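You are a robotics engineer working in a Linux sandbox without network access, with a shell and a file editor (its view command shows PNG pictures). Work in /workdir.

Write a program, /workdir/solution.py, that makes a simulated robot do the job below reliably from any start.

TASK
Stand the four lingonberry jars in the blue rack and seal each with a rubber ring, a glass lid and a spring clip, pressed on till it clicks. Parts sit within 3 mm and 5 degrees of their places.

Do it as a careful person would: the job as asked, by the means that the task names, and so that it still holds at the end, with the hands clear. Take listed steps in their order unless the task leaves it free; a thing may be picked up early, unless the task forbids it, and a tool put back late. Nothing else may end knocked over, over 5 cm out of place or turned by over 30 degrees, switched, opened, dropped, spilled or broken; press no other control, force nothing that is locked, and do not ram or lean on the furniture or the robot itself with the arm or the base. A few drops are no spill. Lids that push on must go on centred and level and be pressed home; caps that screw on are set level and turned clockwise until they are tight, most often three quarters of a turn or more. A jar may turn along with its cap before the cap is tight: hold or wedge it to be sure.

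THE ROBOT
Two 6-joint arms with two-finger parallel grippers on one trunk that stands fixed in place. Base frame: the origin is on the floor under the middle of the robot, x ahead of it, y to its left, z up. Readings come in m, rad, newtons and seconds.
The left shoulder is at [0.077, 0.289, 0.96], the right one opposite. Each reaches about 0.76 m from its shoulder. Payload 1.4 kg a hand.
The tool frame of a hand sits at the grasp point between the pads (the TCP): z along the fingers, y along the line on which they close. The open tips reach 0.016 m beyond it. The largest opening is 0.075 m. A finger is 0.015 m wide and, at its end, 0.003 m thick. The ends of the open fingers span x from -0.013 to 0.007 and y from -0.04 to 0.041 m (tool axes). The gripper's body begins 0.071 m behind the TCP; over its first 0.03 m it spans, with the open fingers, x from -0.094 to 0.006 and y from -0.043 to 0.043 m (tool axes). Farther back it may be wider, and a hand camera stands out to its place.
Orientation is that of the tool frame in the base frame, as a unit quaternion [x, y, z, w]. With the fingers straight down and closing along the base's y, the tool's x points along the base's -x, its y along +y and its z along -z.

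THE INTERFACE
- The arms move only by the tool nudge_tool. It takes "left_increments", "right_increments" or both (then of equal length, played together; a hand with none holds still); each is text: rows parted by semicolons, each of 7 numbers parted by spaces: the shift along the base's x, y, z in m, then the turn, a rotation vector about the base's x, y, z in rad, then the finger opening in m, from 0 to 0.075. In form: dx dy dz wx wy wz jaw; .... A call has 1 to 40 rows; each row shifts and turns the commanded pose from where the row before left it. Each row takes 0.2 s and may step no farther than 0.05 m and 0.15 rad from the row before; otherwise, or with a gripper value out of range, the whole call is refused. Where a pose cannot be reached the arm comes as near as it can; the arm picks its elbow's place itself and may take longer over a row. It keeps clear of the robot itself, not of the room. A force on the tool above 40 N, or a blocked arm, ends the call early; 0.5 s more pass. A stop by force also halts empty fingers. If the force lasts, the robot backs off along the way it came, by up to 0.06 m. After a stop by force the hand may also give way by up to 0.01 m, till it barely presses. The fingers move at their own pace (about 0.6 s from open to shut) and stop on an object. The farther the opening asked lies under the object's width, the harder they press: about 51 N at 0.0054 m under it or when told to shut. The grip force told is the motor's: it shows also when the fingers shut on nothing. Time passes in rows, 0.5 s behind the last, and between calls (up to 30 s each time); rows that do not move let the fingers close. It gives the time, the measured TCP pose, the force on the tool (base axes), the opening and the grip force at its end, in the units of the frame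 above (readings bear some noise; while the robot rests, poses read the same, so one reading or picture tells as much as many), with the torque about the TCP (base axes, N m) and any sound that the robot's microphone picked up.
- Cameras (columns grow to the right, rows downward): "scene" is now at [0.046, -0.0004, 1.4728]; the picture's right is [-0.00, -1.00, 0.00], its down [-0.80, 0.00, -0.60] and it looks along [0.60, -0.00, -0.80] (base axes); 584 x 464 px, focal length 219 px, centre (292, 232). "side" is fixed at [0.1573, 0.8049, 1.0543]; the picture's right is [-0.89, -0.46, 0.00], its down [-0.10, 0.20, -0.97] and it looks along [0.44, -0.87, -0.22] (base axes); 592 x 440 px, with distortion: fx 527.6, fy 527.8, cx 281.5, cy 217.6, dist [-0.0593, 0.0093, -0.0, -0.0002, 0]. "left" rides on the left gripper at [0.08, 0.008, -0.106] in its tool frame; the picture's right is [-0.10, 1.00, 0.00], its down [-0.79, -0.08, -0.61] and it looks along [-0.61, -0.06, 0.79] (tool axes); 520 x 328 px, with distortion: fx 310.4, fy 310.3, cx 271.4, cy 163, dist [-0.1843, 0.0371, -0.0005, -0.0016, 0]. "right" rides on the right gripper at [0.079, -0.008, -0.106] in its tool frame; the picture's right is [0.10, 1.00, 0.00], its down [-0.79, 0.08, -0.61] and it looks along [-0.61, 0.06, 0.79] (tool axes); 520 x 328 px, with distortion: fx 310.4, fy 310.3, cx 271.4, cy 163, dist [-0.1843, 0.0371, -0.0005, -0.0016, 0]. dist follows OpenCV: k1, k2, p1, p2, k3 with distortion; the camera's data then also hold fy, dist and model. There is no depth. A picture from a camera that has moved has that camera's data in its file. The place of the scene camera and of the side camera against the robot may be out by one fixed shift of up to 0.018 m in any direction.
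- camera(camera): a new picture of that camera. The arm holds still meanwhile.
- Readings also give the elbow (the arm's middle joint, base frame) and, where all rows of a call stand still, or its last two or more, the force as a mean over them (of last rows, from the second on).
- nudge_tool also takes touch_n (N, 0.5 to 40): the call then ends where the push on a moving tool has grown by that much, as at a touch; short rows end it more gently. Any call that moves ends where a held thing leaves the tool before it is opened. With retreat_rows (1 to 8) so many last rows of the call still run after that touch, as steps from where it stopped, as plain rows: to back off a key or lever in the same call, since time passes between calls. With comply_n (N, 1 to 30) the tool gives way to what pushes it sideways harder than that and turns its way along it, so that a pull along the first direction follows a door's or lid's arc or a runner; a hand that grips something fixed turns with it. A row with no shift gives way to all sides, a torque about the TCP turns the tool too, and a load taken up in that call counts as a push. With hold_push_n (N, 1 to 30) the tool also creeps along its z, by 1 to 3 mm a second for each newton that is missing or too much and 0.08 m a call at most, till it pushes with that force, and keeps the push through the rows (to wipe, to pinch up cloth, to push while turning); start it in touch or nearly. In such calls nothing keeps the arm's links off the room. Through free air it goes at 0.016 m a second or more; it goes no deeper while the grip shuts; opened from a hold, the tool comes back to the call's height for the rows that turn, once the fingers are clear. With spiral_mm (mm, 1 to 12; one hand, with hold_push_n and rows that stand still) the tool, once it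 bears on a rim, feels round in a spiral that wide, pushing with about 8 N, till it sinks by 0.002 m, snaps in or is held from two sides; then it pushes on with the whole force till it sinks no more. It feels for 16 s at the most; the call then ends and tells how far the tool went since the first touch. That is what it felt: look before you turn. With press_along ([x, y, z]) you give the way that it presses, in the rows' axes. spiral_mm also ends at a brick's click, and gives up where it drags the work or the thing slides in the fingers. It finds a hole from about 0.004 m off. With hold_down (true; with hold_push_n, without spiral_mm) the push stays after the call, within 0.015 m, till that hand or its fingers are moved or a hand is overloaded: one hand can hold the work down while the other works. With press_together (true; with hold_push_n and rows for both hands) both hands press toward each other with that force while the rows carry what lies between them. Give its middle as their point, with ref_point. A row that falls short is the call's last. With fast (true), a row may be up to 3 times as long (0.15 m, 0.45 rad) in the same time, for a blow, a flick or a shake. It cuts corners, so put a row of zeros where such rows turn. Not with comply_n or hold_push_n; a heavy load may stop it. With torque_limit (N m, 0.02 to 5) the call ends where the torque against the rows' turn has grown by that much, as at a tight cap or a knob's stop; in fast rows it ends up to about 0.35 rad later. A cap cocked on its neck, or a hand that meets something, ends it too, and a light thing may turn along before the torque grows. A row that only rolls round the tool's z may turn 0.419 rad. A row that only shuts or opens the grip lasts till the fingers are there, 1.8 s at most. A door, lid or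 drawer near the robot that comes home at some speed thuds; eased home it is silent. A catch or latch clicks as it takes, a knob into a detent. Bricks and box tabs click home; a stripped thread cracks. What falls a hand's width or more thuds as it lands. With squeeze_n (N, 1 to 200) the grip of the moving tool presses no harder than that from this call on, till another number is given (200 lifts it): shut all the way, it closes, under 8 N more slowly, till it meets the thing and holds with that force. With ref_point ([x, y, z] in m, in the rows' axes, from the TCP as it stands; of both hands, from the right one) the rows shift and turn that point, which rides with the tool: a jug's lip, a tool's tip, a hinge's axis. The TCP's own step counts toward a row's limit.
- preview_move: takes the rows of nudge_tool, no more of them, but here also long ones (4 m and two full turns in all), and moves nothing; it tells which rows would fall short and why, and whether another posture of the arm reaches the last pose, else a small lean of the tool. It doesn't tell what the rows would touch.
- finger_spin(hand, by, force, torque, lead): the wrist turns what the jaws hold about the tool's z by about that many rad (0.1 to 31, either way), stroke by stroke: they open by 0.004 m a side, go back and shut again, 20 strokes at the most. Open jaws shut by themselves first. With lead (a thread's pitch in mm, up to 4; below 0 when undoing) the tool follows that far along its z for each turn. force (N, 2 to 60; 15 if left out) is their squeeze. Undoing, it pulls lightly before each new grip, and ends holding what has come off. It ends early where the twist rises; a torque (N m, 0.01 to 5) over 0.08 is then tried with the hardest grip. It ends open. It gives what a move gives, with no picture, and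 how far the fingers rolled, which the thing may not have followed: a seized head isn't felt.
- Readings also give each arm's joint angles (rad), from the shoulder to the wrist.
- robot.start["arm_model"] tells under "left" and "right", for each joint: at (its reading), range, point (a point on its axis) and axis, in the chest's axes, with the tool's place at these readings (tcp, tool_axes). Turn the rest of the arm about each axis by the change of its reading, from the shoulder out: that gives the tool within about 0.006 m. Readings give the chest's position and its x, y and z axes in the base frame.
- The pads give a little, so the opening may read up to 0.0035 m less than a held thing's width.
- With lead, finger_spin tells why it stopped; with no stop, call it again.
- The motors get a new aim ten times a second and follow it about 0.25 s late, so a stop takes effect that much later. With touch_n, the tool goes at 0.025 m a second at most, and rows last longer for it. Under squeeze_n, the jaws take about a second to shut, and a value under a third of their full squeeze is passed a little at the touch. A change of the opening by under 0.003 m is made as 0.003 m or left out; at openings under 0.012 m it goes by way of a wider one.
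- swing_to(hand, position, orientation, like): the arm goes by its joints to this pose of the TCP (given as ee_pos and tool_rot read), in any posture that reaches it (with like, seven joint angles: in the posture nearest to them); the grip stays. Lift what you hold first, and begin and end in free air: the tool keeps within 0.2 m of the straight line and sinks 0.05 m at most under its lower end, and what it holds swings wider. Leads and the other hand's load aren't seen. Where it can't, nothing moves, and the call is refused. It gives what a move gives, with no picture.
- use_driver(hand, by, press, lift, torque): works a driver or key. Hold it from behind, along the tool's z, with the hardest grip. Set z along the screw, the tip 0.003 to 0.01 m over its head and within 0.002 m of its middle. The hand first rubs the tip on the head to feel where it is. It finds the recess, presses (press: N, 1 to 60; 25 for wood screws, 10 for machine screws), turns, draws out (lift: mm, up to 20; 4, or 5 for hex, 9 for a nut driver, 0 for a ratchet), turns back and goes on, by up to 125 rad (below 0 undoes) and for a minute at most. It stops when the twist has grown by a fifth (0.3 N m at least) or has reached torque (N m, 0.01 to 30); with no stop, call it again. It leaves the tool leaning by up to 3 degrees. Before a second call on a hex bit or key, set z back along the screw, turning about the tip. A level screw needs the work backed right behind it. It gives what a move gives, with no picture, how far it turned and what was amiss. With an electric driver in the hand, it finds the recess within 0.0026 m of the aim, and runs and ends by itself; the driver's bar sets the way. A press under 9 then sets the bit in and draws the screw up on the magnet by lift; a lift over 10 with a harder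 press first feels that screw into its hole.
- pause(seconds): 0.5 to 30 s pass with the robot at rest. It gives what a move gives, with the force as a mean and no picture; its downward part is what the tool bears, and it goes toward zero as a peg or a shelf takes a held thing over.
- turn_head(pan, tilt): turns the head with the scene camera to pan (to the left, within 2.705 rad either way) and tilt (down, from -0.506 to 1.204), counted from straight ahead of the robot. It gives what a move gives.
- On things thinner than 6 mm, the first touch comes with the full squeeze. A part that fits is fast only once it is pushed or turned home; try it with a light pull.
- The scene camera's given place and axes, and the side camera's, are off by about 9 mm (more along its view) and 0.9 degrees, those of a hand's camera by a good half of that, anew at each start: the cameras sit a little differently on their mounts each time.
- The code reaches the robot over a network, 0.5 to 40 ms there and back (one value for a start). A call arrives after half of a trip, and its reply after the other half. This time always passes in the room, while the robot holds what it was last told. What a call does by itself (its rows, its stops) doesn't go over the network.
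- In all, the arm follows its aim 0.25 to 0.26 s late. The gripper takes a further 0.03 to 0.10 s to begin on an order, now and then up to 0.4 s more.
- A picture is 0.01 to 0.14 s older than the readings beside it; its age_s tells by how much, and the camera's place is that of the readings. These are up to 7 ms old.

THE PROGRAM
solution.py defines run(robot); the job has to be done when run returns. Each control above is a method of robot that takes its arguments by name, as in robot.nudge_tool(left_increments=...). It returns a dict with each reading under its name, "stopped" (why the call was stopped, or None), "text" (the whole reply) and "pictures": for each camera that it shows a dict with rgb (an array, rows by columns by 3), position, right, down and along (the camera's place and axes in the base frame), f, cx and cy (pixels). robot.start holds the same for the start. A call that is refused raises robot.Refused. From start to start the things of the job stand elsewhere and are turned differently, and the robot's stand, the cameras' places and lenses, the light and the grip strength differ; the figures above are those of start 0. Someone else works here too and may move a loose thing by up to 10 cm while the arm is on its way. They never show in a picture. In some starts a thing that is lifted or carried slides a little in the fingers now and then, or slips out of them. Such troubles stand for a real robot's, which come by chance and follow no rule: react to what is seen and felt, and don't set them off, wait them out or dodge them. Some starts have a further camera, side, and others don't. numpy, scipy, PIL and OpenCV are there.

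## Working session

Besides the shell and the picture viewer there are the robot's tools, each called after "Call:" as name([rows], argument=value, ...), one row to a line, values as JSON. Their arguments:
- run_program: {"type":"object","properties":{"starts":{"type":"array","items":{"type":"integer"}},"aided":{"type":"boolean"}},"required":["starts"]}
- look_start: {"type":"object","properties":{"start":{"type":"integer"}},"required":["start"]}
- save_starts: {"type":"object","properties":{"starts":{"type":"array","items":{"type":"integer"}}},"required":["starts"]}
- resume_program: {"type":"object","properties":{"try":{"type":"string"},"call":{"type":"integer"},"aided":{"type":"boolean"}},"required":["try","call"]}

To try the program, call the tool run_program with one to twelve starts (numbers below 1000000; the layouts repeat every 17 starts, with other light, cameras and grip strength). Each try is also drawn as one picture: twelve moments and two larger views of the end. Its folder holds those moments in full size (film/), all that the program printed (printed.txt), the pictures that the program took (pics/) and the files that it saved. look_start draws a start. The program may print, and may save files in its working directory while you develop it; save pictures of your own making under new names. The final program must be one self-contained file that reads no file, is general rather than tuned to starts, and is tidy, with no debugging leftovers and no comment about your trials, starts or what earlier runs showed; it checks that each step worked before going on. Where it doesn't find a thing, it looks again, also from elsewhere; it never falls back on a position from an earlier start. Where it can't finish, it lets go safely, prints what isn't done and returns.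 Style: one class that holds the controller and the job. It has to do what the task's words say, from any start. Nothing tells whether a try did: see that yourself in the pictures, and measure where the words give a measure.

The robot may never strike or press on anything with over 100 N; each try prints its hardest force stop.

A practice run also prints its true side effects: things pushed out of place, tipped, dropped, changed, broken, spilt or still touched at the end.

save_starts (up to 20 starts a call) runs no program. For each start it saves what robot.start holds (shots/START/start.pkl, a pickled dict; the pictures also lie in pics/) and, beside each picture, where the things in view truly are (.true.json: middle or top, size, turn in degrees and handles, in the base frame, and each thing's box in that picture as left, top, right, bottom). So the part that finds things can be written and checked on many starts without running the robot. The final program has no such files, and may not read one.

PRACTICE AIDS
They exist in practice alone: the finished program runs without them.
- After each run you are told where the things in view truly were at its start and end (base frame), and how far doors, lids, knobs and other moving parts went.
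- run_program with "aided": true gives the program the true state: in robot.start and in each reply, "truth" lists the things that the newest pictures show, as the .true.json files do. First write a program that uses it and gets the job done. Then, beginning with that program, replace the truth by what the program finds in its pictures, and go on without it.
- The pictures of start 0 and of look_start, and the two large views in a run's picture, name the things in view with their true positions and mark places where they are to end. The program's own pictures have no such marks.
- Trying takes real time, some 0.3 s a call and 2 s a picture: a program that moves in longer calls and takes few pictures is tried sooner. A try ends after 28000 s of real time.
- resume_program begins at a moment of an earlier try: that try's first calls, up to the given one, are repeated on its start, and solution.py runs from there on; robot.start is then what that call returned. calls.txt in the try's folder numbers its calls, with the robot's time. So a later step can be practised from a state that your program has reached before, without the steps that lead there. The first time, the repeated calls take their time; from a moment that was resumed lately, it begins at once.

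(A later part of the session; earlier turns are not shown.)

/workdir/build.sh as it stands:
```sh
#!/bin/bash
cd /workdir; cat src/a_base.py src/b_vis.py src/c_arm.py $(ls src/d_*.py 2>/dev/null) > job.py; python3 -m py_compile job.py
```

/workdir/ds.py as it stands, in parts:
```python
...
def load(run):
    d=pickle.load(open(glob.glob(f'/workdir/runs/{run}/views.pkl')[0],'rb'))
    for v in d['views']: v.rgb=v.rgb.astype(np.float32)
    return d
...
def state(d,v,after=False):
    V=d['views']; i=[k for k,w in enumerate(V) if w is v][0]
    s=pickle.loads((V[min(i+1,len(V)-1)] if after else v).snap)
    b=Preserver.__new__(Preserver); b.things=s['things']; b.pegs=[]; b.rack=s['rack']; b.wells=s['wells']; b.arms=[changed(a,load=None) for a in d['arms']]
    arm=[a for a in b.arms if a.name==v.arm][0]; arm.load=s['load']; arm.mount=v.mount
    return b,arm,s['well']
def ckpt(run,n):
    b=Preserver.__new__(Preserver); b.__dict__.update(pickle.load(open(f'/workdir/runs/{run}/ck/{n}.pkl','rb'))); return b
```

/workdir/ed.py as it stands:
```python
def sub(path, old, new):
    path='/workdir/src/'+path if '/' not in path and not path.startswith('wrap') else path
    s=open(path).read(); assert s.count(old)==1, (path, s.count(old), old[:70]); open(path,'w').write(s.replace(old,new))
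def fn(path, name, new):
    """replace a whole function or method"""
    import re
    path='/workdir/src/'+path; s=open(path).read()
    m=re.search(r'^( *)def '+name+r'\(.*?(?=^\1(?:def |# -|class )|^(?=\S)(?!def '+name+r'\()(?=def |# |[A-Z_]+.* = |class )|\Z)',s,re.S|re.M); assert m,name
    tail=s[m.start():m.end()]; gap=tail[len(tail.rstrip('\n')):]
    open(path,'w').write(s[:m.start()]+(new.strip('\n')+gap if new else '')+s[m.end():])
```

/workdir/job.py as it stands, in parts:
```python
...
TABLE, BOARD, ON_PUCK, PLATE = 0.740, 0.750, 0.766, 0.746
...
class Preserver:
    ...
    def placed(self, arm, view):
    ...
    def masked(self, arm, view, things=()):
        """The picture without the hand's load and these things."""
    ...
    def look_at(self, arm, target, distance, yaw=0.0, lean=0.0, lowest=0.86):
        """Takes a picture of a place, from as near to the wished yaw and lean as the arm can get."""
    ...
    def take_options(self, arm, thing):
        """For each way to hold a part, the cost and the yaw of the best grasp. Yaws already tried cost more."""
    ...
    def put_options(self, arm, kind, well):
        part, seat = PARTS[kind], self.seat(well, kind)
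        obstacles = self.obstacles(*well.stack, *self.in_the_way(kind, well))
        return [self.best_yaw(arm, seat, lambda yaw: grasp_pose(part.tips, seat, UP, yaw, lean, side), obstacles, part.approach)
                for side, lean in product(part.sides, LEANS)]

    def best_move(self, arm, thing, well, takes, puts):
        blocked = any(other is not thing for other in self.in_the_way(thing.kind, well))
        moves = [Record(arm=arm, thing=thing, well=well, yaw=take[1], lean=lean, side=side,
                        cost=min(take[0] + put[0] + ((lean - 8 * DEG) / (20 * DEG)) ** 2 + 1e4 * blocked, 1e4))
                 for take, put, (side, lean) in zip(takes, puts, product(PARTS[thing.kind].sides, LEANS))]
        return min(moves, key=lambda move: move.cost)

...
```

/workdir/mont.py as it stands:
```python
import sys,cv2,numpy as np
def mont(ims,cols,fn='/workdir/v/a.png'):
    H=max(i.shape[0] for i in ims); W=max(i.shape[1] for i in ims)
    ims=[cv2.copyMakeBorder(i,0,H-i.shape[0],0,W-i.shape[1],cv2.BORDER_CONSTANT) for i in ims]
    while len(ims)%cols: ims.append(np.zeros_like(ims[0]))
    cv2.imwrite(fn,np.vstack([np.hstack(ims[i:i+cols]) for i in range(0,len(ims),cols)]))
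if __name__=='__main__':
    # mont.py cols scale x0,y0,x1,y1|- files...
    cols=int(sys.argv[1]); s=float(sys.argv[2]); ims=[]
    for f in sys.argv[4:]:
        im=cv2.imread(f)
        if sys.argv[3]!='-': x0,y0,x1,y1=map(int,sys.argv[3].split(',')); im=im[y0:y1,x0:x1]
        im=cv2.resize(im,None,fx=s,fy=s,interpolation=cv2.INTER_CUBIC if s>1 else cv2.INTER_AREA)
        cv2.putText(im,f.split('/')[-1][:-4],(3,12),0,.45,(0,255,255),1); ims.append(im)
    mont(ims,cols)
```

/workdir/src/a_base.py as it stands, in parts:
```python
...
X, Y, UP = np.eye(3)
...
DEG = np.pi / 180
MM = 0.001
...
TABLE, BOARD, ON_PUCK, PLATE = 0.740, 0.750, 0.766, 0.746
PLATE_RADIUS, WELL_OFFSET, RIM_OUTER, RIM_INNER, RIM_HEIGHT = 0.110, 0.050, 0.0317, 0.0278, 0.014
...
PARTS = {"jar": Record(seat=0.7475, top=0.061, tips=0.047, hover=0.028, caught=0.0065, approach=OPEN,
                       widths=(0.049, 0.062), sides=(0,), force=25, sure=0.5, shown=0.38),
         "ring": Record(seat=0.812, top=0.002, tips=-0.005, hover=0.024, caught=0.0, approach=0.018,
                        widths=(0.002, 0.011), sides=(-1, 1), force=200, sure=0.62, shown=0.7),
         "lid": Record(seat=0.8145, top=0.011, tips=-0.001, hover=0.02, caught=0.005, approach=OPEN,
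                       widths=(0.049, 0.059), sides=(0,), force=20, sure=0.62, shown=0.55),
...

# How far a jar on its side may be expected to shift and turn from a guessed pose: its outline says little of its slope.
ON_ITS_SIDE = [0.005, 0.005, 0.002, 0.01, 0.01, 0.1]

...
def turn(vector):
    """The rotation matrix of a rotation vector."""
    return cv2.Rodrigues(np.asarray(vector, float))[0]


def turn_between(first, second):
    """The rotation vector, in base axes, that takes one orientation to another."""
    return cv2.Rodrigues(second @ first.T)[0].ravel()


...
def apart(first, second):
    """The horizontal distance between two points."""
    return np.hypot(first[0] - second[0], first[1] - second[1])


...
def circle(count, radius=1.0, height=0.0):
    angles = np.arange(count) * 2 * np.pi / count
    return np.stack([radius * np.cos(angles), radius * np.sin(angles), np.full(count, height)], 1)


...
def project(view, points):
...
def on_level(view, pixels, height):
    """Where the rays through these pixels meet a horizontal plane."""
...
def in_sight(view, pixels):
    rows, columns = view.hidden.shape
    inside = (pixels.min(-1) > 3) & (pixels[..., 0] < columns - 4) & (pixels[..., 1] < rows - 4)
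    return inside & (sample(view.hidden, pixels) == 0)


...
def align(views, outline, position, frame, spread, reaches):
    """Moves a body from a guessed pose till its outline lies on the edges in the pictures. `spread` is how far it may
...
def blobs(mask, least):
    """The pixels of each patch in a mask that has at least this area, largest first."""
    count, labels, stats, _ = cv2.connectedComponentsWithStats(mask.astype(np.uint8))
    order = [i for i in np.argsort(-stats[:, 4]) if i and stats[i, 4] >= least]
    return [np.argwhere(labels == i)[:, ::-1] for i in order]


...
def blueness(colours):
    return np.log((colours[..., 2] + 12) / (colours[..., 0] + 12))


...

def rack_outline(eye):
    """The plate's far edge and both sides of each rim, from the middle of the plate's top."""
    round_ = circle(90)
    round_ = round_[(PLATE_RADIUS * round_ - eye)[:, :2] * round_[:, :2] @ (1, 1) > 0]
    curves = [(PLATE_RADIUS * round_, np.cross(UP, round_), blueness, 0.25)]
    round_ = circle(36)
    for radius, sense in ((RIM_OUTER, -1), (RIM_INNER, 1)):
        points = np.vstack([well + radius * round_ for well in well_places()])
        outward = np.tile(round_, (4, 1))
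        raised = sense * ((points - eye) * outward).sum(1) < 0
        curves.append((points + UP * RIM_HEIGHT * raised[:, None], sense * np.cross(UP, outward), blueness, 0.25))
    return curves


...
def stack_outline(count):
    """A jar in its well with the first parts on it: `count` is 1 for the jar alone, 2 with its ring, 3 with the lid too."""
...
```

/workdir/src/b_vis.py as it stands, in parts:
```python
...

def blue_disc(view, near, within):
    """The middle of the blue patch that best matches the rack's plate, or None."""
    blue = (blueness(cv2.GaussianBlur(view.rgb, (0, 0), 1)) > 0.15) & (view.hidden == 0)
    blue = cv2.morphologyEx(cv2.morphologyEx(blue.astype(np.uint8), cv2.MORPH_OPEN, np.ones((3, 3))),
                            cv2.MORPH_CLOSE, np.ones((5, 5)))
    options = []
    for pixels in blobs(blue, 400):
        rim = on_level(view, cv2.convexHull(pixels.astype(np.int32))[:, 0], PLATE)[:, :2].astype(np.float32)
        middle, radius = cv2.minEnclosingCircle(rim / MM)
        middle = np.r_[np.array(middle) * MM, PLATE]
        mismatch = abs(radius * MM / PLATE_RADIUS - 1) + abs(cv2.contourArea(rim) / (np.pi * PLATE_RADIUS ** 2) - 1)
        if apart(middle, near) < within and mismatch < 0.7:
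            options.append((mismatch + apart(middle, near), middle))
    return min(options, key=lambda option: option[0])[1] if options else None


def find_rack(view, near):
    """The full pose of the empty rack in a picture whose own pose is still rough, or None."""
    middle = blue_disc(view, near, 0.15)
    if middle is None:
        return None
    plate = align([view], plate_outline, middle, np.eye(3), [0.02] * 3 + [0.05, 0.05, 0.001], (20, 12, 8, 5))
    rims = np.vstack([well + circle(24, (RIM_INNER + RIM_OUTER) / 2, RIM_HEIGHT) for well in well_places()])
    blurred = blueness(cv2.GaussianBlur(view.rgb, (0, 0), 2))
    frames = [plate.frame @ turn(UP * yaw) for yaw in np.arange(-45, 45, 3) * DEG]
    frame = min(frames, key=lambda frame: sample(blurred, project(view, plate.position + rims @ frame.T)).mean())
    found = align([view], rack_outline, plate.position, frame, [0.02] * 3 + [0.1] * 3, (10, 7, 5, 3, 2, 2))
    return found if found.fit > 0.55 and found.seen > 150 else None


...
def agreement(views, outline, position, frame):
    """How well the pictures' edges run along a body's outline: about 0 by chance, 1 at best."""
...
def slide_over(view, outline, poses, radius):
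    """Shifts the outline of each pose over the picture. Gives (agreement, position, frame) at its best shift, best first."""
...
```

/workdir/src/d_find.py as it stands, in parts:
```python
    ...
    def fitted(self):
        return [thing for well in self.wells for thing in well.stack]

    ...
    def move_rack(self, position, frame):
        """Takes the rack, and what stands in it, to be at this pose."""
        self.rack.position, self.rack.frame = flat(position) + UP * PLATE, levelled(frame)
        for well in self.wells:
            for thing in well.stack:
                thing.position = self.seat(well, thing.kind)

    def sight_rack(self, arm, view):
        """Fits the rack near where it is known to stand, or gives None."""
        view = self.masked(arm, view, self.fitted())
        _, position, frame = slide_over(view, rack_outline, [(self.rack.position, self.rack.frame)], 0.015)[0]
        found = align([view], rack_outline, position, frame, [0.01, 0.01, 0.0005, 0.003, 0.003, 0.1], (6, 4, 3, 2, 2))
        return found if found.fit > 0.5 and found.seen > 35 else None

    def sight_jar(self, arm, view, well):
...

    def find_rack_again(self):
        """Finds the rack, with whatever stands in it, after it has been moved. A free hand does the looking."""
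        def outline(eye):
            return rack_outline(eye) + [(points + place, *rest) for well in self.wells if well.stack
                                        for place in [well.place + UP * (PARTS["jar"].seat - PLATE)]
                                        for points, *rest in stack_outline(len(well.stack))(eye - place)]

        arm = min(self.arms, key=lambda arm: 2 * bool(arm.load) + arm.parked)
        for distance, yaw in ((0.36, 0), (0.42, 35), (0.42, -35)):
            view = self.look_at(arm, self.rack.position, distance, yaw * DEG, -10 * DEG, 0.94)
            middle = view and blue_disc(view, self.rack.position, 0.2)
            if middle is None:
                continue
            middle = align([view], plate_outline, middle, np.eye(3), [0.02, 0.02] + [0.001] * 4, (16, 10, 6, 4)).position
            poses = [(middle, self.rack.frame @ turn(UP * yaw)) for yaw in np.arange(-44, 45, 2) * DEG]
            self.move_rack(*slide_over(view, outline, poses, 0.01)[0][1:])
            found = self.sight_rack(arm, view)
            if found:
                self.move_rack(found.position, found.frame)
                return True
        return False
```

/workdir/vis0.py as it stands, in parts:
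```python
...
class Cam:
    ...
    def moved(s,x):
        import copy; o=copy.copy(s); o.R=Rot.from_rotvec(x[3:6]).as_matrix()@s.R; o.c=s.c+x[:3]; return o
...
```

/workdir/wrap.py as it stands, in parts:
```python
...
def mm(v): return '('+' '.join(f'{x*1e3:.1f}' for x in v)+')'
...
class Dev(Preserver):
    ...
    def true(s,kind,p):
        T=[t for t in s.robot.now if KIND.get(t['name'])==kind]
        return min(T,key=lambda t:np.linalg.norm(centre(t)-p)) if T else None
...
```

```bash
cd /workdir && cat ed.py && python - <<'E'
from ed import *
sub('a_base.py','''def rack_outline(eye):
    """The plate's far edge and both sides of each rim, from the middle of the plate's top."""''','''def rack_outline(eye, tone=None):
    """The plate's far edge and both sides of each rim, from the middle of the plate's top."""''')
sub('a_base.py',"curves = [(PLATE_RADIUS * round_, np.cross(UP, round_), blueness, 0.25)]","curves = [(PLATE_RADIUS * round_, np.cross(UP, round_), tone, 0.15)]")
sub('a_base.py',"sense * np.cross(UP, outward), blueness, 0.25))","sense * np.cross(UP, outward), tone, 0.15))")
sub('b_vis.py','''    found = align([view], rack_outline, plate.position, frame, [0.02] * 3 + [0.1] * 3, (10, 7, 5, 3, 2, 2))''','''    found = align([view], lambda eye: rack_outline(eye, blueness), plate.position, frame, [0.02] * 3 + [0.1] * 3,
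                  (10, 7, 5, 3, 2, 2))''')
fn('b_vis.py','blue_disc','''def blue_disc(view, near, within):
    """The middle of the blue patch that best matches the rack's plate, or None. Cameras differ in how blue it shows."""
    tones, options = blueness(cv2.GaussianBlur(view.rgb, (0, 0), 1)), []
    for least in (0.2, 0.1, 0.0, -0.1):
        blue = cv2.morphologyEx(((tones > least) & (view.hidden == 0)).astype(np.uint8), cv2.MORPH_OPEN, np.ones((3, 3)))
        for pixels in blobs(cv2.morphologyEx(blue, cv2.MORPH_CLOSE, np.ones((5, 5))), 400):
            rim = on_level(view, cv2.convexHull(pixels.astype(np.int32))[:, 0], PLATE)[:, :2].astype(np.float32)
            middle, radius = cv2.minEnclosingCircle(rim / MM)
            middle = np.r_[np.array(middle) * MM, PLATE]
            mismatch = abs(radius * MM / PLATE_RADIUS - 1) + abs(cv2.contourArea(rim) / (np.pi * PLATE_RADIUS ** 2) - 1)
            if apart(middle, near) < within and mismatch < 0.7 and np.median(tones[pixels[:, 1], pixels[:, 0]]) > 0.15:
                options.append((mismatch + apart(middle, near), middle))
    return min(options, key=lambda option: option[0])[1] if options else None
''')
fn('d_find.py','sight_rack','''    def sight_rack(self, arm, view):
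        """Fits the rack near where it is known to stand, or gives None."""
        view = self.masked(arm, view, self.fitted())
        _, position, frame = slide_over(view, rack_outline, [(self.rack.position, self.rack.frame)], 0.015)[0]
        found = align([view], rack_outline, position, frame, UPRIGHT, (6, 4, 3, 2, 2))
        return found if found.fit > 0.6 and found.seen > 35 else None
''')
fn('d_find.py','find_rack_again','''    def whole_outline(self, eye):
        """The outline of the rack with whatever stands in it."""
        curves = rack_outline(eye)
        for well in self.wells:
            place = well.place + UP * (PARTS["jar"].seat - PLATE)
            if well.stack:
                curves += [(points + place, *rest) for points, *rest in stack_outline(len(well.stack))(eye - place)]
        return curves

    def sight_moved_rack(self, view):
        """Fits the rack and its jars anywhere near where they were, or gives None."""
        poses = [(self.rack.position + (x, y, 0), self.rack.frame @ turn(UP * yaw))
                 for x, y, yaw in product((-0.07, 0, 0.07), (-0.07, 0, 0.07), np.arange(-40, 41, 5) * DEG)]
        options = []
        for _, position, frame in slide_over(view, self.whole_outline, poses, 0.045)[:4]:
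            poses = [(position, frame @ turn(UP * yaw)) for yaw in np.arange(-6, 7, 1.5) * DEG]
            options.append(slide_over(view, self.whole_outline, poses, 0.012)[0])
        found = align([view], self.whole_outline, *max(options, key=lambda option: option[0])[1:], UPRIGHT, (4, 3, 2, 2))
        return found if agreement([view], self.whole_outline, found.position, found.frame) > 0.3 else None

    def find_rack_again(self):
        """Finds the rack anew, as it may have been moved. A free hand does the looking."""
        arm = min(self.arms, key=lambda arm: 2 * bool(arm.load) + arm.parked)
        for distance, yaw in ((0.38, 0), (0.42, 35), (0.42, -35)):
            view = self.look_at(arm, self.rack.position, distance, yaw * DEG, -10 * DEG, 0.94)
            found = view and self.sight_moved_rack(view)
            if found:
                self.move_rack(found.position, found.frame)
                return True
        return False
''')
sub('a_base.py','''# How far a jar on its side may be expected to shift and turn from a guessed pose: its outline says little of its slope.
ON_ITS_SIDE = [0.005, 0.005, 0.002, 0.01, 0.01, 0.1]''','''# How far a body may be expected to shift and turn from a guessed pose: a jar on its side, whose outline says little of
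# its slope, and the rack.
ON_ITS_SIDE, UPRIGHT = [0.005, 0.005, 0.002, 0.01, 0.01, 0.1], [0.01, 0.01, 0.0005, 0.003, 0.003, 0.1]''')
E
./build.sh; cat > t28.py <<'E'
from ds import *
rng=np.random.default_rng(0)
for r in('046_start8','046_start10','044_start6','044_start3'):
  d=load(r); n=0
  for v in d['views']:
    b,arm,well=state(d,v)
    if arm.load or not b.rack: continue
    dist=np.linalg.norm(v.origin-d['rack'].position); px=project(v,d['rack'].position+circle(20,.1))
    if dist<.28 or in_sight(v,px).mean()<.6 or (v.call<50 and n>1) or (r=='046_start8' and 175<v.call<320) or (v.call>50 and v.call<4): continue
    n+=1
    if v.call<50: v=b.placed([a for a in d['arms'] if a.name==v.arm][0],v)
    a=rng.uniform(0,6.3); b.rack=Record(position=d['rack'].position+rng.uniform(.03,.1)*np.array([np.cos(a),np.sin(a),0]),frame=d['rack'].frame@turn(UP*rng.uniform(-.4,.4)))
    t=time.time(); f=b.sight_moved_rack(v)
    print(r,v.call,[len(w.stack) for w in b.wells],f'{in_sight(v,px).mean():.2f}',f and (mm(f.position-d['rack'].position),round(turn_between(d['rack'].frame,f.frame)[2]/DEG,1),round(agreement([v],b.whole_outline,f.position,f.frame),2)),f'{time.time()-t:.1f}s')
E
python t28.py
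```

```text
def sub(path, old, new):
    path='/workdir/src/'+path if '/' not in path and not path.startswith('wrap') else path
    s=open(path).read(); assert s.count(old)==1, (path, s.count(old), old[:70]); open(path,'w').write(s.replace(old,new))
def fn(path, name, new):
    """replace a whole function or method"""
    import re
    path='/workdir/src/'+path; s=open(path).read()
    m=re.search(r'^( *)def '+name+r'\(.*?(?=^\1(?:def |# -|class )|^(?=\S)(?!def '+name+r'\()(?=def |# |[A-Z_]+.* = |class )|\Z)',s,re.S|re.M); assert m,name
    tail=s[m.start():m.end()]; gap=tail[len(tail.rstrip('\n')):]
    open(path,'w').write(s[:m.start()]+(new.strip('\n')+gap if new else '')+s[m.end():])
046_start8 7 [0, 0, 0, 0] 0.85 ('(-0.2 0.2 -0.2)', np.float64(-0.4), np.float64(0.92)) 0.8s
046_start8 10 [0, 0, 0, 0] 0.75 ('(-0.5 -4.9 0.5)', np.float64(-0.3), np.float64(0.88)) 0.7s
046_start8 147 [1, 0, 1, 1] 0.90 ('(-1.5 -3.0 0.4)', np.float64(0.3), np.float64(0.62)) 2.8s
046_start8 150 [1, 0, 1, 1] 1.00 ('(2.4 -5.9 0.1)', np.float64(0.1), np.float64(0.59)) 2.6s
046_start8 153 [1, 0, 1, 1] 1.00 ('(-0.9 3.2 0.8)', np.float64(0.4), np.float64(0.57)) 2.5s
046_start8 161 [1, 0, 1, 1] 0.70 ('(1.3 -1.3 0.7)', np.float64(0.2), np.float64(0.56)) 2.6s
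046_start8 169 [1, 0, 1, 1] 0.85 ('(-1.3 -2.8 0.3)', np.float64(0.3), np.float64(0.62)) 2.6s
046_start8 172 [1, 0, 1, 1] 1.00 ('(2.0 -5.4 -0.4)', np.float64(0.2), np.float64(0.6)) 2.4s
046_start8 175 [1, 0, 1, 1] 1.00 ('(-0.6 3.1 0.5)', np.float64(0.3), np.float64(0.57)) 2.6s
046_start8 330 [1, 1, 1, 1] 0.60 ('(-8.0 6.5 -4.2)', np.float64(0.1), np.float64(0.31)) 3.2s
046_start8 345 [1, 1, 1, 1] 0.60 ('(-8.4 5.8 -3.7)', np.float64(0.4), np.float64(0.3)) 2.9s
046_start8 360 [1, 1, 1, 1] 0.60 ('(-8.1 6.0 -3.7)', np.float64(0.3), np.float64(0.32)) 2.8s
046_start8 383 [1, 1, 1, 1] 0.60 ('(-7.8 6.4 -3.8)', np.float64(0.4), np.float64(0.31)) 2.9s
046_start8 386 [1, 1, 1, 1] 0.80 ('(-6.3 6.8 -4.0)', np.float64(-1.1), np.float64(0.33)) 3.3s
046_start8 388 [1, 1, 1, 1] 0.85 ('(-8.1 4.3 -4.2)', np.float64(-0.8), np.float64(0.32)) 2.6s
046_start8 474 [1, 1, 2, 2] 0.60 None 2.9s
046_start8 530 [1, 2, 2, 2] 0.70 ('(2.4 1.9 -0.4)', np.float64(0.5), np.float64(0.46)) 2.8s
046_start8 587 [2, 2, 3, 2] 0.85 ('(0.4 0.1 0.2)', np.float64(0.3), np.float64(0.55)) 2.9s
046_start8 646 [3, 2, 3, 3] 0.75 ('(2.3 -0.2 0.4)', np.float64(-0.1), np.float64(0.56)) 3.4s
046_start8 654 [3, 3, 3, 3] 0.65 ('(-13.3 5.9 -2.6)', np.float64(-0.7), np.float64(0.38)) 3.0s
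046_start8 684 [3, 3, 3, 3] 0.60 ('(2.5 2.8 -1.7)', np.float64(-0.9), np.float64(0.55)) 2.9s
046_start8 744 [3, 3, 4, 4] 0.90 ('(-1.4 -0.5 -0.8)', np.float64(0.1), np.float64(0.57)) 3.1s
046_start8 789 [4, 3, 4, 4] 0.90 ('(1.8 -1.0 1.8)', np.float64(-0.4), np.float64(0.55)) 2.9s
046_start10 7 [0, 0, 0, 0] 1.00 ('(1.2 2.7 -0.9)', np.float64(0.3), np.float64(0.92)) 0.6s
046_start10 10 [0, 0, 0, 0] 0.80 ('(-0.7 -2.1 1.1)', np.float64(-0.1), np.float64(0.84)) 0.7s
046_start10 164 [1, 0, 1, 1] 0.80 ('(1.7 1.4 -0.2)', np.float64(0.3), np.float64(0.43)) 2.8s
046_start10 180 [1, 1, 1, 1] 0.65 None 2.4s
046_start10 203 [1, 1, 1, 1] 0.70 ('(0.7 0.1 0.5)', np.float64(0.2), np.float64(0.4)) 3.1s
046_start10 216 [1, 1, 1, 1] 0.80 ('(0.1 0.8 0.4)', np.float64(0.4), np.float64(0.49)) 3.2s
046_start10 374 [1, 2, 2, 2] 0.80 ('(0.6 0.9 0.0)', np.float64(0.7), np.float64(0.6)) 2.8s
046_start10 484 [3, 2, 3, 3] 0.75 ('(0.4 1.5 -0.3)', np.float64(0.5), np.float64(0.52)) 2.7s
046_start10 487 [3, 3, 3, 3] 0.65 ('(-2.7 6.3 -2.4)', np.float64(1.0), np.float64(0.34)) 2.4s
046_start10 490 [3, 3, 3, 3] 0.65 ('(-6.0 11.7 -0.8)', np.float64(0.7), np.float64(0.34)) 2.7s
046_start10 516 [3, 3, 3, 3] 0.95 ('(0.6 -0.3 -0.1)', np.float64(0.0), np.float64(0.47)) 2.7s
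046_start10 614 [3, 4, 4, 4] 0.80 ('(0.9 0.4 0.5)', np.float64(0.3), np.float64(0.5)) 2.9s
044_start6 7 [0, 0, 0, 0] 0.80 ('(0.5 0.5 -0.1)', np.float64(-0.1), np.float64(0.91)) 0.7s
044_start6 10 [0, 0, 0, 0] 0.75 ('(-0.8 -3.5 2.0)', np.float64(-0.3), np.float64(0.84)) 0.6s
044_start6 146 [1, 0, 1, 1] 0.85 ('(-0.7 -0.2 -0.5)', np.float64(0.1), np.float64(0.64)) 2.3s
044_start6 161 [1, 0, 1, 1] 0.80 ('(-0.2 -0.3 1.3)', np.float64(-0.2), np.float64(0.5)) 2.6s
044_start6 199 [1, 1, 1, 1] 0.75 ('(-0.8 -0.8 0.2)', np.float64(-0.2), np.float64(0.52)) 3.2s
044_start6 220 [1, 2, 1, 1] 0.70 ('(-4.1 -2.7 -1.8)', np.float64(-0.8), np.float64(0.32)) 2.5s
044_start6 282 [1, 2, 1, 2] 0.75 ('(2.2 -2.5 -0.5)', np.float64(-0.3), np.float64(0.59)) 3.1s
044_start6 291 [1, 2, 1, 2] 0.75 ('(0.8 -2.8 -0.1)', np.float64(-0.1), np.float64(0.6)) 3.1s
044_start6 347 [1, 2, 2, 2] 0.90 ('(0.6 -0.8 -0.7)', np.float64(-0.1), np.float64(0.58)) 2.8s
044_start6 480 [3, 2, 3, 3] 0.75 ('(-0.7 -0.9 1.2)', np.float64(-0.2), np.float64(0.59)) 2.8s
044_start6 512 [3, 3, 3, 3] 0.80 ('(0.6 -0.4 1.3)', np.float64(0.1), np.float64(0.58)) 3.0s
044_start6 608 [3, 4, 4, 4] 1.00 ('(0.3 -1.1 -0.4)', np.float64(-0.7), np.float64(0.38)) 2.9s
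044_start3 7 [0, 0, 0, 0] 0.75 ('(0.7 1.8 -0.6)', np.float64(-0.5), np.float64(0.89)) 0.6s
044_start3 10 [0, 0, 0, 0] 0.70 ('(0.1 -0.9 0.4)', np.float64(-0.1), np.float64(0.85)) 0.7s
044_start3 111 [0, 0, 1, 0] 0.95 ('(1.7 2.8 -1.0)', np.float64(-0.2), np.float64(0.44)) 1.2s
044_start3 158 [1, 0, 1, 1] 0.80 ('(1.4 2.5 -0.6)', np.float64(0.1), np.float64(0.43)) 2.5s
044_start3 189 [1, 1, 1, 1] 0.95 ('(1.3 2.1 0.5)', np.float64(0.0), np.float64(0.56)) 3.1s
044_start3 192 [1, 1, 1, 1] 1.00 ('(2.6 -1.6 -0.8)', np.float64(-0.1), np.float64(0.55)) 2.8s
044_start3 195 [1, 1, 1, 1] 0.95 ('(2.0 5.5 1.1)', np.float64(-0.0), np.float64(0.59)) 2.5s
044_start3 262 [1, 1, 1, 1] 0.80 ('(0.5 -0.0 1.5)', np.float64(-0.7), np.float64(0.62)) 2.8s
044_start3 268 [1, 1, 1, 1] 0.85 ('(4.3 1.5 1.3)', np.float64(-0.2), np.float64(0.62)) 2.8s
044_start3 271 [1, 1, 1, 1] 0.60 ('(3.0 -1.0 -0.1)', np.float64(-0.4), np.float64(0.56)) 2.8s
044_start3 278 [1, 1, 1, 1] 0.80 ('(-1.5 0.7 -1.4)', np.float64(-0.2), np.float64(0.48)) 2.6s
044_start3 291 [1, 1, 1, 1] 0.70 ('(-4.3 5.2 -3.2)', np.float64(-0.7), np.float64(0.41)) 2.4s
044_start3 294 [1, 1, 1, 1] 0.70 ('(-0.4 5.5 -3.5)', np.float64(-0.4), np.float64(0.53)) 2.7s
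044_start3 373 [1, 1, 2, 1] 0.70 ('(-5.9 3.4 -3.1)', np.float64(0.1), np.float64(0.34)) 2.4s
044_start3 393 [1, 1, 2, 1] 0.85 ('(1.7 -0.1 2.1)', np.float64(-0.2), np.float64(0.61)) 2.8s
044_start3 404 [1, 1, 2, 1] 0.70 ('(2.7 3.9 1.7)', np.float64(-0.4), np.float64(0.63)) 3.0s
044_start3 449 [1, 2, 2, 1] 0.65 ('(-0.6 2.0 -3.2)', np.float64(-0.2), np.float64(0.4)) 2.6s
044_start3 460 [1, 2, 2, 1] 0.65 ('(-1.3 0.5 -2.2)', np.float64(-0.2), np.float64(0.4)) 2.5s
044_start3 472 [1, 2, 2, 1] 0.70 ('(-1.0 1.5 -1.4)', np.float64(0.0), np.float64(0.34)) 2.6s
044_start3 484 [1, 2, 2, 1] 0.65 None 2.5s
044_start3 505 [1, 2, 2, 1] 0.75 ('(1.0 2.3 -1.8)', np.float64(-0.3), np.float64(0.52)) 2.6s
044_start3 509 [2, 2, 2, 1] 0.60 ('(-9.2 7.4 -4.3)', np.float64(-1.5), np.float64(0.46)) 2.2s
044_start3 529 [2, 2, 2, 1] 0.60 ('(-3.8 5.0 -3.0)', np.float64(-1.0), np.float64(0.42)) 2.3s
044_start3 532 [2, 2, 2, 1] 0.70 ('(0.3 4.7 -4.0)', np.float64(-0.6), np.float64(0.59)) 2.5s
044_start3 548 [2, 2, 2, 1] 0.70 ('(-1.5 1.1 -2.0)', np.float64(-0.4), np.float64(0.49)) 2.4s
044_start3 561 [2, 2, 2, 1] 0.65 ('(-10.2 5.5 -4.7)', np.float64(-1.5), np.float64(0.44)) 2.2s
044_start3 564 [2, 2, 2, 1] 0.65 ('(-6.6 4.8 -3.7)', np.float64(-0.9), np.float64(0.44)) 2.2s
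044_start3 576 [2, 2, 2, 1] 0.65 ('(-0.1 2.3 2.1)', np.float64(-0.7), np.float64(0.51)) 2.7s
044_start3 598 [2, 2, 2, 1] 0.75 ('(-0.1 1.3 0.5)', np.float64(-0.3), np.float64(0.53)) 2.8s
044_start3 601 [2, 2, 2, 1] 0.60 ('(1.0 1.4 -1.2)', np.float64(-0.3), np.float64(0.54)) 2.7s
044_start3 605 [2, 2, 2, 1] 0.60 ('(-10.0 5.3 -4.7)', np.float64(-1.2), np.float64(0.43)) 2.5s
044_start3 608 [2, 2, 2, 1] 0.65 ('(-6.7 4.3 -4.1)', np.float64(-1.2), np.float64(0.45)) 2.5s
044_start3 620 [2, 2, 2, 1] 0.65 ('(-0.1 2.2 1.8)', np.float64(-0.8), np.float64(0.51)) 2.6s
044_start3 642 [2, 2, 2, 1] 0.75 ('(-0.0 1.3 0.7)', np.float64(-0.1), np.float64(0.52)) 2.6s
044_start3 645 [2, 2, 2, 1] 0.60 ('(1.1 1.4 -1.3)', np.float64(-0.4), np.float64(0.54)) 2.6s
044_start3 652 [2, 2, 2, 1] 0.70 ('(0.3 4.6 -3.8)', np.float64(-0.6), np.float64(0.59)) 2.5s
044_start3 668 [2, 2, 2, 1] 0.70 ('(-1.3 1.4 -1.9)', np.float64(-0.5), np.float64(0.47)) 2.7s
044_start3 681 [2, 2, 2, 1] 0.60 ('(-8.5 7.2 -4.6)', np.float64(-1.5), np.float64(0.46)) 2.3s
044_start3 691 [2, 2, 2, 1] 0.60 ('(-9.2 3.1 -2.8)', np.float64(-0.2), np.float64(0.4)) 2.4s
044_start3 745 [2, 2, 3, 1] 0.75 ('(1.3 1.9 -0.1)', np.float64(-0.3), np.float64(0.52)) 3.0s
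044_start3 768 [3, 2, 3, 1] 0.75 ('(0.3 1.2 0.5)', np.float64(0.2), np.float64(0.51)) 3.0s
044_start3 839 [4, 3, 4, 1] 0.85 None 2.4s
```

```bash
cd /workdir && sed -n '/step 8 /,/step 9 /p' runs/046_start8/out.txt | cut -c1-150; sed -n '/step 19 /,$p' runs/046_start8/out.txt | cut -c1-150; sed -n '/step 6 /,/step 7 /p' runs/046_start10/out.txt | cut -c1-150 | head -20
```

```text
[313 557s] === step 8 ring known 4 plan 1.1s left [0.435 0.178 0.766] tilt 2.5 cost 0.0 lean 10 yaw -18 side -1
[316 563s]  seen [0.4531 0.1905 0.7651] tilt 0.2 score 0.95 ([0.46, 0.18, 0.767], 0)
[318 570s]  in err (1.4 -0.3 1.0)
[322 573s]  pinch 0.0568 4.6
[323 575s]   ! left ['stopped in row 5 (left hand): the held thing left the tool; the commanded pose is now the measured one']
[330 584s]  seen [0.4538 0.1924 0.765 ] tilt 0.2 score 0.85 ([0.461, 0.18, 0.767], 0)
[333 588s]  seen [0.4534 0.1917 0.7656] tilt 0.1 score 0.92 ([0.461, 0.18, 0.767], 0)
[335 594s]  in err (0.4 -0.4 1.2)
[337 596s]  pinch 0.0568 3.7
[338 598s]   ! left ['stopped in row 6 (left hand): the held thing left the tool; the commanded pose is now the measured one']
[345 607s]  seen [0.4549 0.1903 0.7657] tilt 0.1 score 0.72 ([0.461, 0.18, 0.769], 5)
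[348 611s]  seen [0.4555 0.1905 0.7657] tilt 0.1 score 0.77 ([0.461, 0.18, 0.769], 5)
[350 617s]  in err (-0.7 -0.9 0.4)
[352 620s]  pinch 0.0568 3.4
[353 621s]   ! left ['stopped in row 4 (left hand): the held thing left the tool; the commanded pose is now the measured one']
[354 623s]   ! left ['stopped in row 3 (left hand): the held thing left the tool; the commanded pose is now the measured one']
[360 630s]  seen [0.4604 0.192  0.7611] tilt 19.9 score 0.96 ([0.466, 0.182, 0.768], 21)
[363 634s]  seen [0.4598 0.1923 0.7626] tilt 20.3 score 0.96 ([0.466, 0.182, 0.768], 21)
[367 643s]  in err (1.0 -0.2 1.1)
[375 651s]  pinch 0.05620000000000001 1.5
[383 662s]  seen [0.4611 0.1965 0.7596] tilt 30.2 score 0.96 ([0.467, 0.186, 0.766], 32)
[386 666s]  seen [0.4622 0.1959 0.7595] tilt 30.2 score 0.97 ([0.467, 0.186, 0.766], 32)
[388 669s]  again (-1.0 -0.9 0.0)
[389 673s]  in err (-1.1 2.3 3.7)
[393 675s]  load (3.8 24.7 19.4) d (0.5 0.2 -2.6) pitch 11.1 roll 10.8 score 0.91/0.41 w 0.0061
[396 680s]  load (3.8 24.7 19.4) d (-0.0 0.0 0.0) pitch 11.2 roll 10.7 score 0.78/0.77 w 0.0061
[396 680s]  jar ('(3.2 2.9 0.8)', 0.61)
[399 684s]  load (3.8 24.7 19.4) d (0.3 -0.2 -0.8) pitch 11.1 roll 11.2 score 0.70/0.70 w 0.0061
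[399 684s]  jar ('(2.1 4.2 1.0)', 0.61)
[402 692s]  lower True load off seat (0.7 -0.2 14.0)
[407 697s]  EXAMINE ring seated tilt 0.3 0.89 (1.7 1.7 -0.5) truth (0.813, 0, '(0.0 0.0)')
[407 697s] === step 9 ring known 3 plan 0.9s right [ 0.445 -0.202  0.766] tilt 3.0 cost 0.0 lean 10 yaw 14 side -1
[744 1245s] === step 19 clip known 1 plan 0.2s None
[748 1252s]  seen [0.2311 0.292  0.7419] tilt 9.7 score 0.81 ([0.243, 0.3, 0.765], 11)
[748 1252s] === step 20 clip known 1 plan 0.2s left [0.231 0.292 0.742] tilt 9.7 cost 39.8 lean -10 yaw 57 side 0
[751 1258s]  seen [0.2325 0.2905 0.7429] tilt 10.6 score 0.77 ([0.243, 0.3, 0.765], 11)
[751 1258s] TROUBLE there is no good way to take the clip
[753 1260s] === step 21 clip known 1 plan 0.2s None
[756 1265s]  seen [0.231  0.2932 0.7422] tilt 8.6 score 0.82 ([0.243, 0.3, 0.765], 11)
[756 1265s] === step 22 clip known 1 plan 0.2s left [0.231 0.293 0.742] tilt 8.6 cost 35.2 lean -10 yaw 58 side 0
[759 1272s]  seen [0.2327 0.2899 0.7427] tilt 10.4 score 0.78 ([0.243, 0.3, 0.765], 11)
[762 1276s]  again (-2.2 -1.6 0.0)
[764 1281s]  in err (-0.1 0.3 0.8)
[769 1288s]  load (-4.8 -0.2 46.5) d (-0.8 -0.2 -0.4) pitch -11.3 roll 0.4 score 0.68/0.58 w 0.0142
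[772 1295s]  load (-4.8 -0.2 46.5) d (0.2 -0.5 -1.1) pitch -12.1 roll 1.1 score 0.72/0.67 w 0.0144
[772 1295s]  jar ('(4.0 -4.4 0.6)', 0.66)
[775 1299s]  load (-4.8 -0.2 46.5) d (-0.4 0.0 1.2) pitch -11.3 roll 0.4 score 0.64/0.62 w 0.0144
[775 1299s]  jar ('(2.0 -0.2 -0.1)', 0.66)
[777 1305s]  lower True load off seat (0.0 0.5 -0.2)
[783 1312s]   ! left ['heard: snap']
[784 1313s]  press heard: snap steps 6 before (0.0 0.6 4.9) moved (-1.1 -0.5 -1.3)
[789 1318s]  EXAMINE clip seated tilt 0.2 0.68 (2.5 -0.4 0.7) truth (0.826, 0, '(0.3 -0.2)')
[790 1322s] stacks [4, 4, 4, 4]
[790 1322s] real 2134
[216 360s] === step 6 ring known 3 plan 0.9s right [0.387 0.109 0.766] tilt 2.5 cost 0.7 lean 25 yaw 51 side -1
[220 372s]  seen [0.3973 0.1055 0.7659] tilt 0.2 score 0.88 ([0.394, 0.1, 0.767], 0)
[222 378s]  in err (0.6 -0.6 6.0)
[228 385s]  pinch 0.0568 2.9
[236 396s]  seen [0.3991 0.1044 0.7659] tilt 0.2 score 0.80 ([0.394, 0.1, 0.767], 0)
[239 400s]  seen [0.3969 0.1054 0.7659] tilt 0.2 score 0.88 ([0.394, 0.1, 0.767], 0)
[244 412s]  in err (-0.2 1.9 1.0)
[248 416s]   ! right ['stopped in row 1 (right hand): the held thing left the tool; the commanded pose is now the measured one']
[250 419s]   ! right ['stopped in row 1 (right hand): the held thing left the tool; the commanded pose is now the measured one']
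[252 422s]  pinch 0.056600000000000004 51.7
[260 432s]  seen [0.3906 0.1087 0.7661] tilt 24.9 score 0.98 ([0.388, 0.103, 0.768], 26)
[263 437s]  again (1.4 0.3 0.0)
[264 441s]  in err (-1.2 2.6 4.4)
[268 443s]  load (9.1 23.9 17.7) d (-1.0 0.9 -2.7) pitch 35.7 roll 10.5 score 0.89/0.21 w 0.0058
[271 448s]  load (9.1 23.9 17.7) d (-1.0 1.3 2.8) pitch 36.3 roll 9.5 score 0.89/0.86 w 0.0058
[271 448s]  jar ('(1.7 2.2 0.2)', 0.47)
[274 453s]  load (9.1 23.9 17.7) d (-0.8 1.1 2.2) pitch 36.3 roll 9.5 score 0.84/0.82 w 0.0058
[274 453s]  jar ('(1.8 0.8 1.3)', 0.46)
[277 460s]  lower True load off seat (-4.2 -1.2 11.2)
[282 466s]  EXAMINE ring crooked tilt 11.5 0.92 (-1.0 2.6 3.2) truth (0.819, 12, '(-4.0 -1.0)')
```

```bash
cd /workdir && cat > t31.py <<'E'
from ds import *
import job
b=ckpt('046_start8',744)
for a in b.arms: a.load=None
kind=sys.argv[1]
if len(sys.argv)>2: job.LEANS=np.arange(int(sys.argv[2]),41,5)*DEG
lvl=list(PARTS).index(kind)
for w in b.wells: w.stack=w.stack[:lvl] if len(w.stack)>=lvl else w.stack
b.things=b.fitted(); b.pegs=[]
puts={(i,a.side):b.put_options(a,kind,w) for i,w in enumerate(b.wells) for a in b.arms}
print('rack',b.rack.position)
ys=np.arange(.12,.66,.04)
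print('     ',' '.join(f'{y:9.2f}' for y in ys))
for x in(.19,.2,.21,.22,.23,.24,.26,.28,.6,.64,.68,.72):
    row=[]
    for y in ys:
        t=Record(kind=kind,position=np.array([x,y,ON_PUCK if kind=='ring' else TABLE]),frame=np.eye(3),tried=[],missed=False,well=None,score=1)
        b.things=b.fitted()+[t]
        T={a.side:b.take_options(a,t) for a in b.arms}
        ms=[min((b.best_move(a,t,w,T[a.side],puts[i,a.side]) for a in b.arms),key=lambda m:m.cost) for i,w in enumerate(b.wells)]
        m=sorted(ms,key=lambda m:m.cost)[1]
        row.append(f'{min(m.cost,999):4.0f}{m.arm.name[0]}{m.lean/DEG:4.0f}')
    print(f'{x:5.2f}',' '.join(row))
E
python t31.py clip; python t31.py clip -30; python - <<'E'
import json,glob
import numpy as np
P=[]
for f in glob.glob('/workdir/shots/*/pics/*scene.true.json'):
    d=json.load(open(f)); d=d if isinstance(d,list) else d.get('things',d)
    for t in d:
        if 'rack' not in t['name']: P.append((t['name'],*t['centre'],f.split('/')[3]))
P.sort(key=lambda p:np.hypot(p[1]-.06,abs(p[2])-.3)); print(P[:8]); print(P[-4:]); print(sorted(P,key=lambda p:p[1])[:5])
E
```

```text
rack [ 0.3945 -0.0106  0.746 ]
           0.12      0.16      0.20      0.24      0.28      0.32      0.36      0.40      0.44      0.48      0.52      0.56      0.60      0.64
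 0.19    4r -10    5l -10    5l -10    5l -10   79l -10   79l -10    5l -10    5l -10    5l -10    5l -10    5l -10    5l -10    5l -10    5l -10
 0.20    4r -10    4l -10    4l -10    5l -10    5l -10    5l -10    5l -10    4l -10    4l -10    4l -10    5l -10    5l -10    5l -10    5l -10
 0.21    4r -10    4l -10    4l -10    4l -10    5l -10    5l -10    4l -10    4l -10    4l -10    4l -10    4l -10    4l -10    4l -10    4l -10
 0.22    4l -10    4l -10    4l -10    4l -10    4l -10    4l -10    4l -10    4l -10    4l -10    4l -10    4l -10    3l -10    4l -10    4l -10
 0.23    2r   0    3r   5    3l   0    3l -10    3l -10    3l -10    3l -10    3l   0    3l -10    3l   0    3l -10    2l   0    2l   0    3l   0
 0.24    0r   5    1r  10    1r  15    1l   5    1l   5    1l   5    1l   5    1l   5    1l   5    1l  10    1l   5    1l   5    0l   5    0l   5
 0.26    0r   5    0r  10    0l  10    1l   5    1l   5    1l   5    1l   5    0l  10    0l   5    0l  10    0l   5    0l  10    0l  10    0l  10
 0.28    0r  10    0r  10    0l   5    0l  10    0l   5    0l   5    0l  10    0l   5    0l  10    0l   5    0l  10    0l  10    0l   5    0l  10
 0.60    1l  25    1l  20    0l  20    0l  20    0l  20    0l  20    0l  20    0l  20    1l  20    1l  25    1l  25    1l  30    2l  35    3l  40
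 0.64    2l  30    1l  30    1l  30    1l  25    1l  25    1l  25    1l  25    1l  30    1l  30    2l  30    2l  35    3l  40  999l -10  999l -10
 0.68    3l  40    3l  40    2l  35    2l  35    2l  35    2l  35    2l  35    2l  35    3l  40    3l  40  999l -10  999l -10  999l -10  999l -10
 0.72  999l -10  999l -10  999l -10  999l -10  999l -10  999l -10  999l -10  999l -10  999l -10  999l -10  999l -10  999l -10  999l -10  999l -10
rack [ 0.3945 -0.0106  0.746 ]
           0.12      0.16      0.20      0.24      0.28      0.32      0.36      0.40      0.44      0.48      0.52      0.56      0.60      0.64
 0.19    4l -15    4l -15    4l -15    5l -20    5l -25    5l -25    5l -20    4l -15    4l -15    4l -15    5l -15    5l -15    5l -15    5l -15
 0.20    4l -15    4l -15    4l -15    4l -15    4l -20    4l -20    4l -15    4l -15    4l -15    4l -15    4l -15    4l -15    4l -15    4l -15
 0.21    4l -15    4l -20    4l -20    4l -20    4l -20    4l -20    4l -20    4l -20    4l -20    4l -15    4l -15    4l -20    4l -15    4l -15
 0.22    4r -15    3l -15    3l -15    3l -15    3l -15    3l -15    3l -15    3l -15    3l -15    3l -15    3l -15    3l -15    3l -20    3l -15
 0.23    2r   0    3r   5    3l   0    3l -15    3l -15    3l -15    3l -15    3l   0    3l -10    3l   0    3l -15    2l   0    2l   0    3l   0
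 0.24    0r   5    1r  10    1r  15    1l   5    1l   5    1l   5    1l   5    1l   5    1l   5    1l  10    1l   5    1l   5    0l   5    0l   5
 0.26    0r   5    0r  10    0l  10    1l   5    1l   5    1l   5    1l   5    0l  10    0l   5    0l  10    0l   5    0l  10    0l  10    0l  10
 0.28    0r  10    0r  10    0l   5    0l  10    0l   5    0l   5    0l  10    0l   5    0l  10    0l   5    0l  10    0l  10    0l   5    0l  10
 0.60    1l  25    1l  20    0l  20    0l  20    0l  20    0l  20    0l  20    0l  20    1l  20    1l  25    1l  25    1l  30    2l  35    3l  40
 0.64    2l  30    1l  30    1l  30    1l  25    1l  25    1l  25    1l  25    1l  30    1l  30    2l  30    2l  35    3l  40  999l -30  999l -30
 0.68    3l  40    3l  40    2l  35    2l  35    2l  35    2l  35    2l  35    2l  35    3l  40    3l  40  999l -30  999l -30  999l -30  999l -30
 0.72  999l -30  999l -30  999l -30  999l -30  999l -30  999l -30  999l -30  999l -30  999l -30  999l -30  999l -30  999l -30  999l -30  999l -30
[('spring clip', 0.243, 0.3, 0.765, '8'), ('spring clip', 0.233, 0.225, 0.77, '12'), ('spring clip', 0.252, 0.269, 0.772, '5'), ('lingonberry jar', 0.246, 0.373, 0.786, '11'), ('rubber ring', 0.24, -0.2, 0.767, '5'), ('glass lid', 0.263, 0.251, 0.756, '4'), ('rubber ring', 0.251, 0.186, 0.767, '5'), ('spring clip', 0.283, 0.302, 0.772, '1')]
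[('glass lid', 0.671, -0.334, 0.746, '15'), ('lingonberry jar', 0.635, -0.512, 0.781, '9'), ('lingonberry jar', 0.678, 0.33, 0.768, '0'), ('lingonberry jar', 0.671, 0.453, 0.768, '7')]
[('spring clip', 0.233, 0.225, 0.77, '12'), ('rubber ring', 0.24, -0.2, 0.767, '5'), ('spring clip', 0.243, 0.3, 0.765, '8'), ('lingonberry jar', 0.246, 0.373, 0.786, '11'), ('rubber ring', 0.251, 0.186, 0.767, '5')]
```

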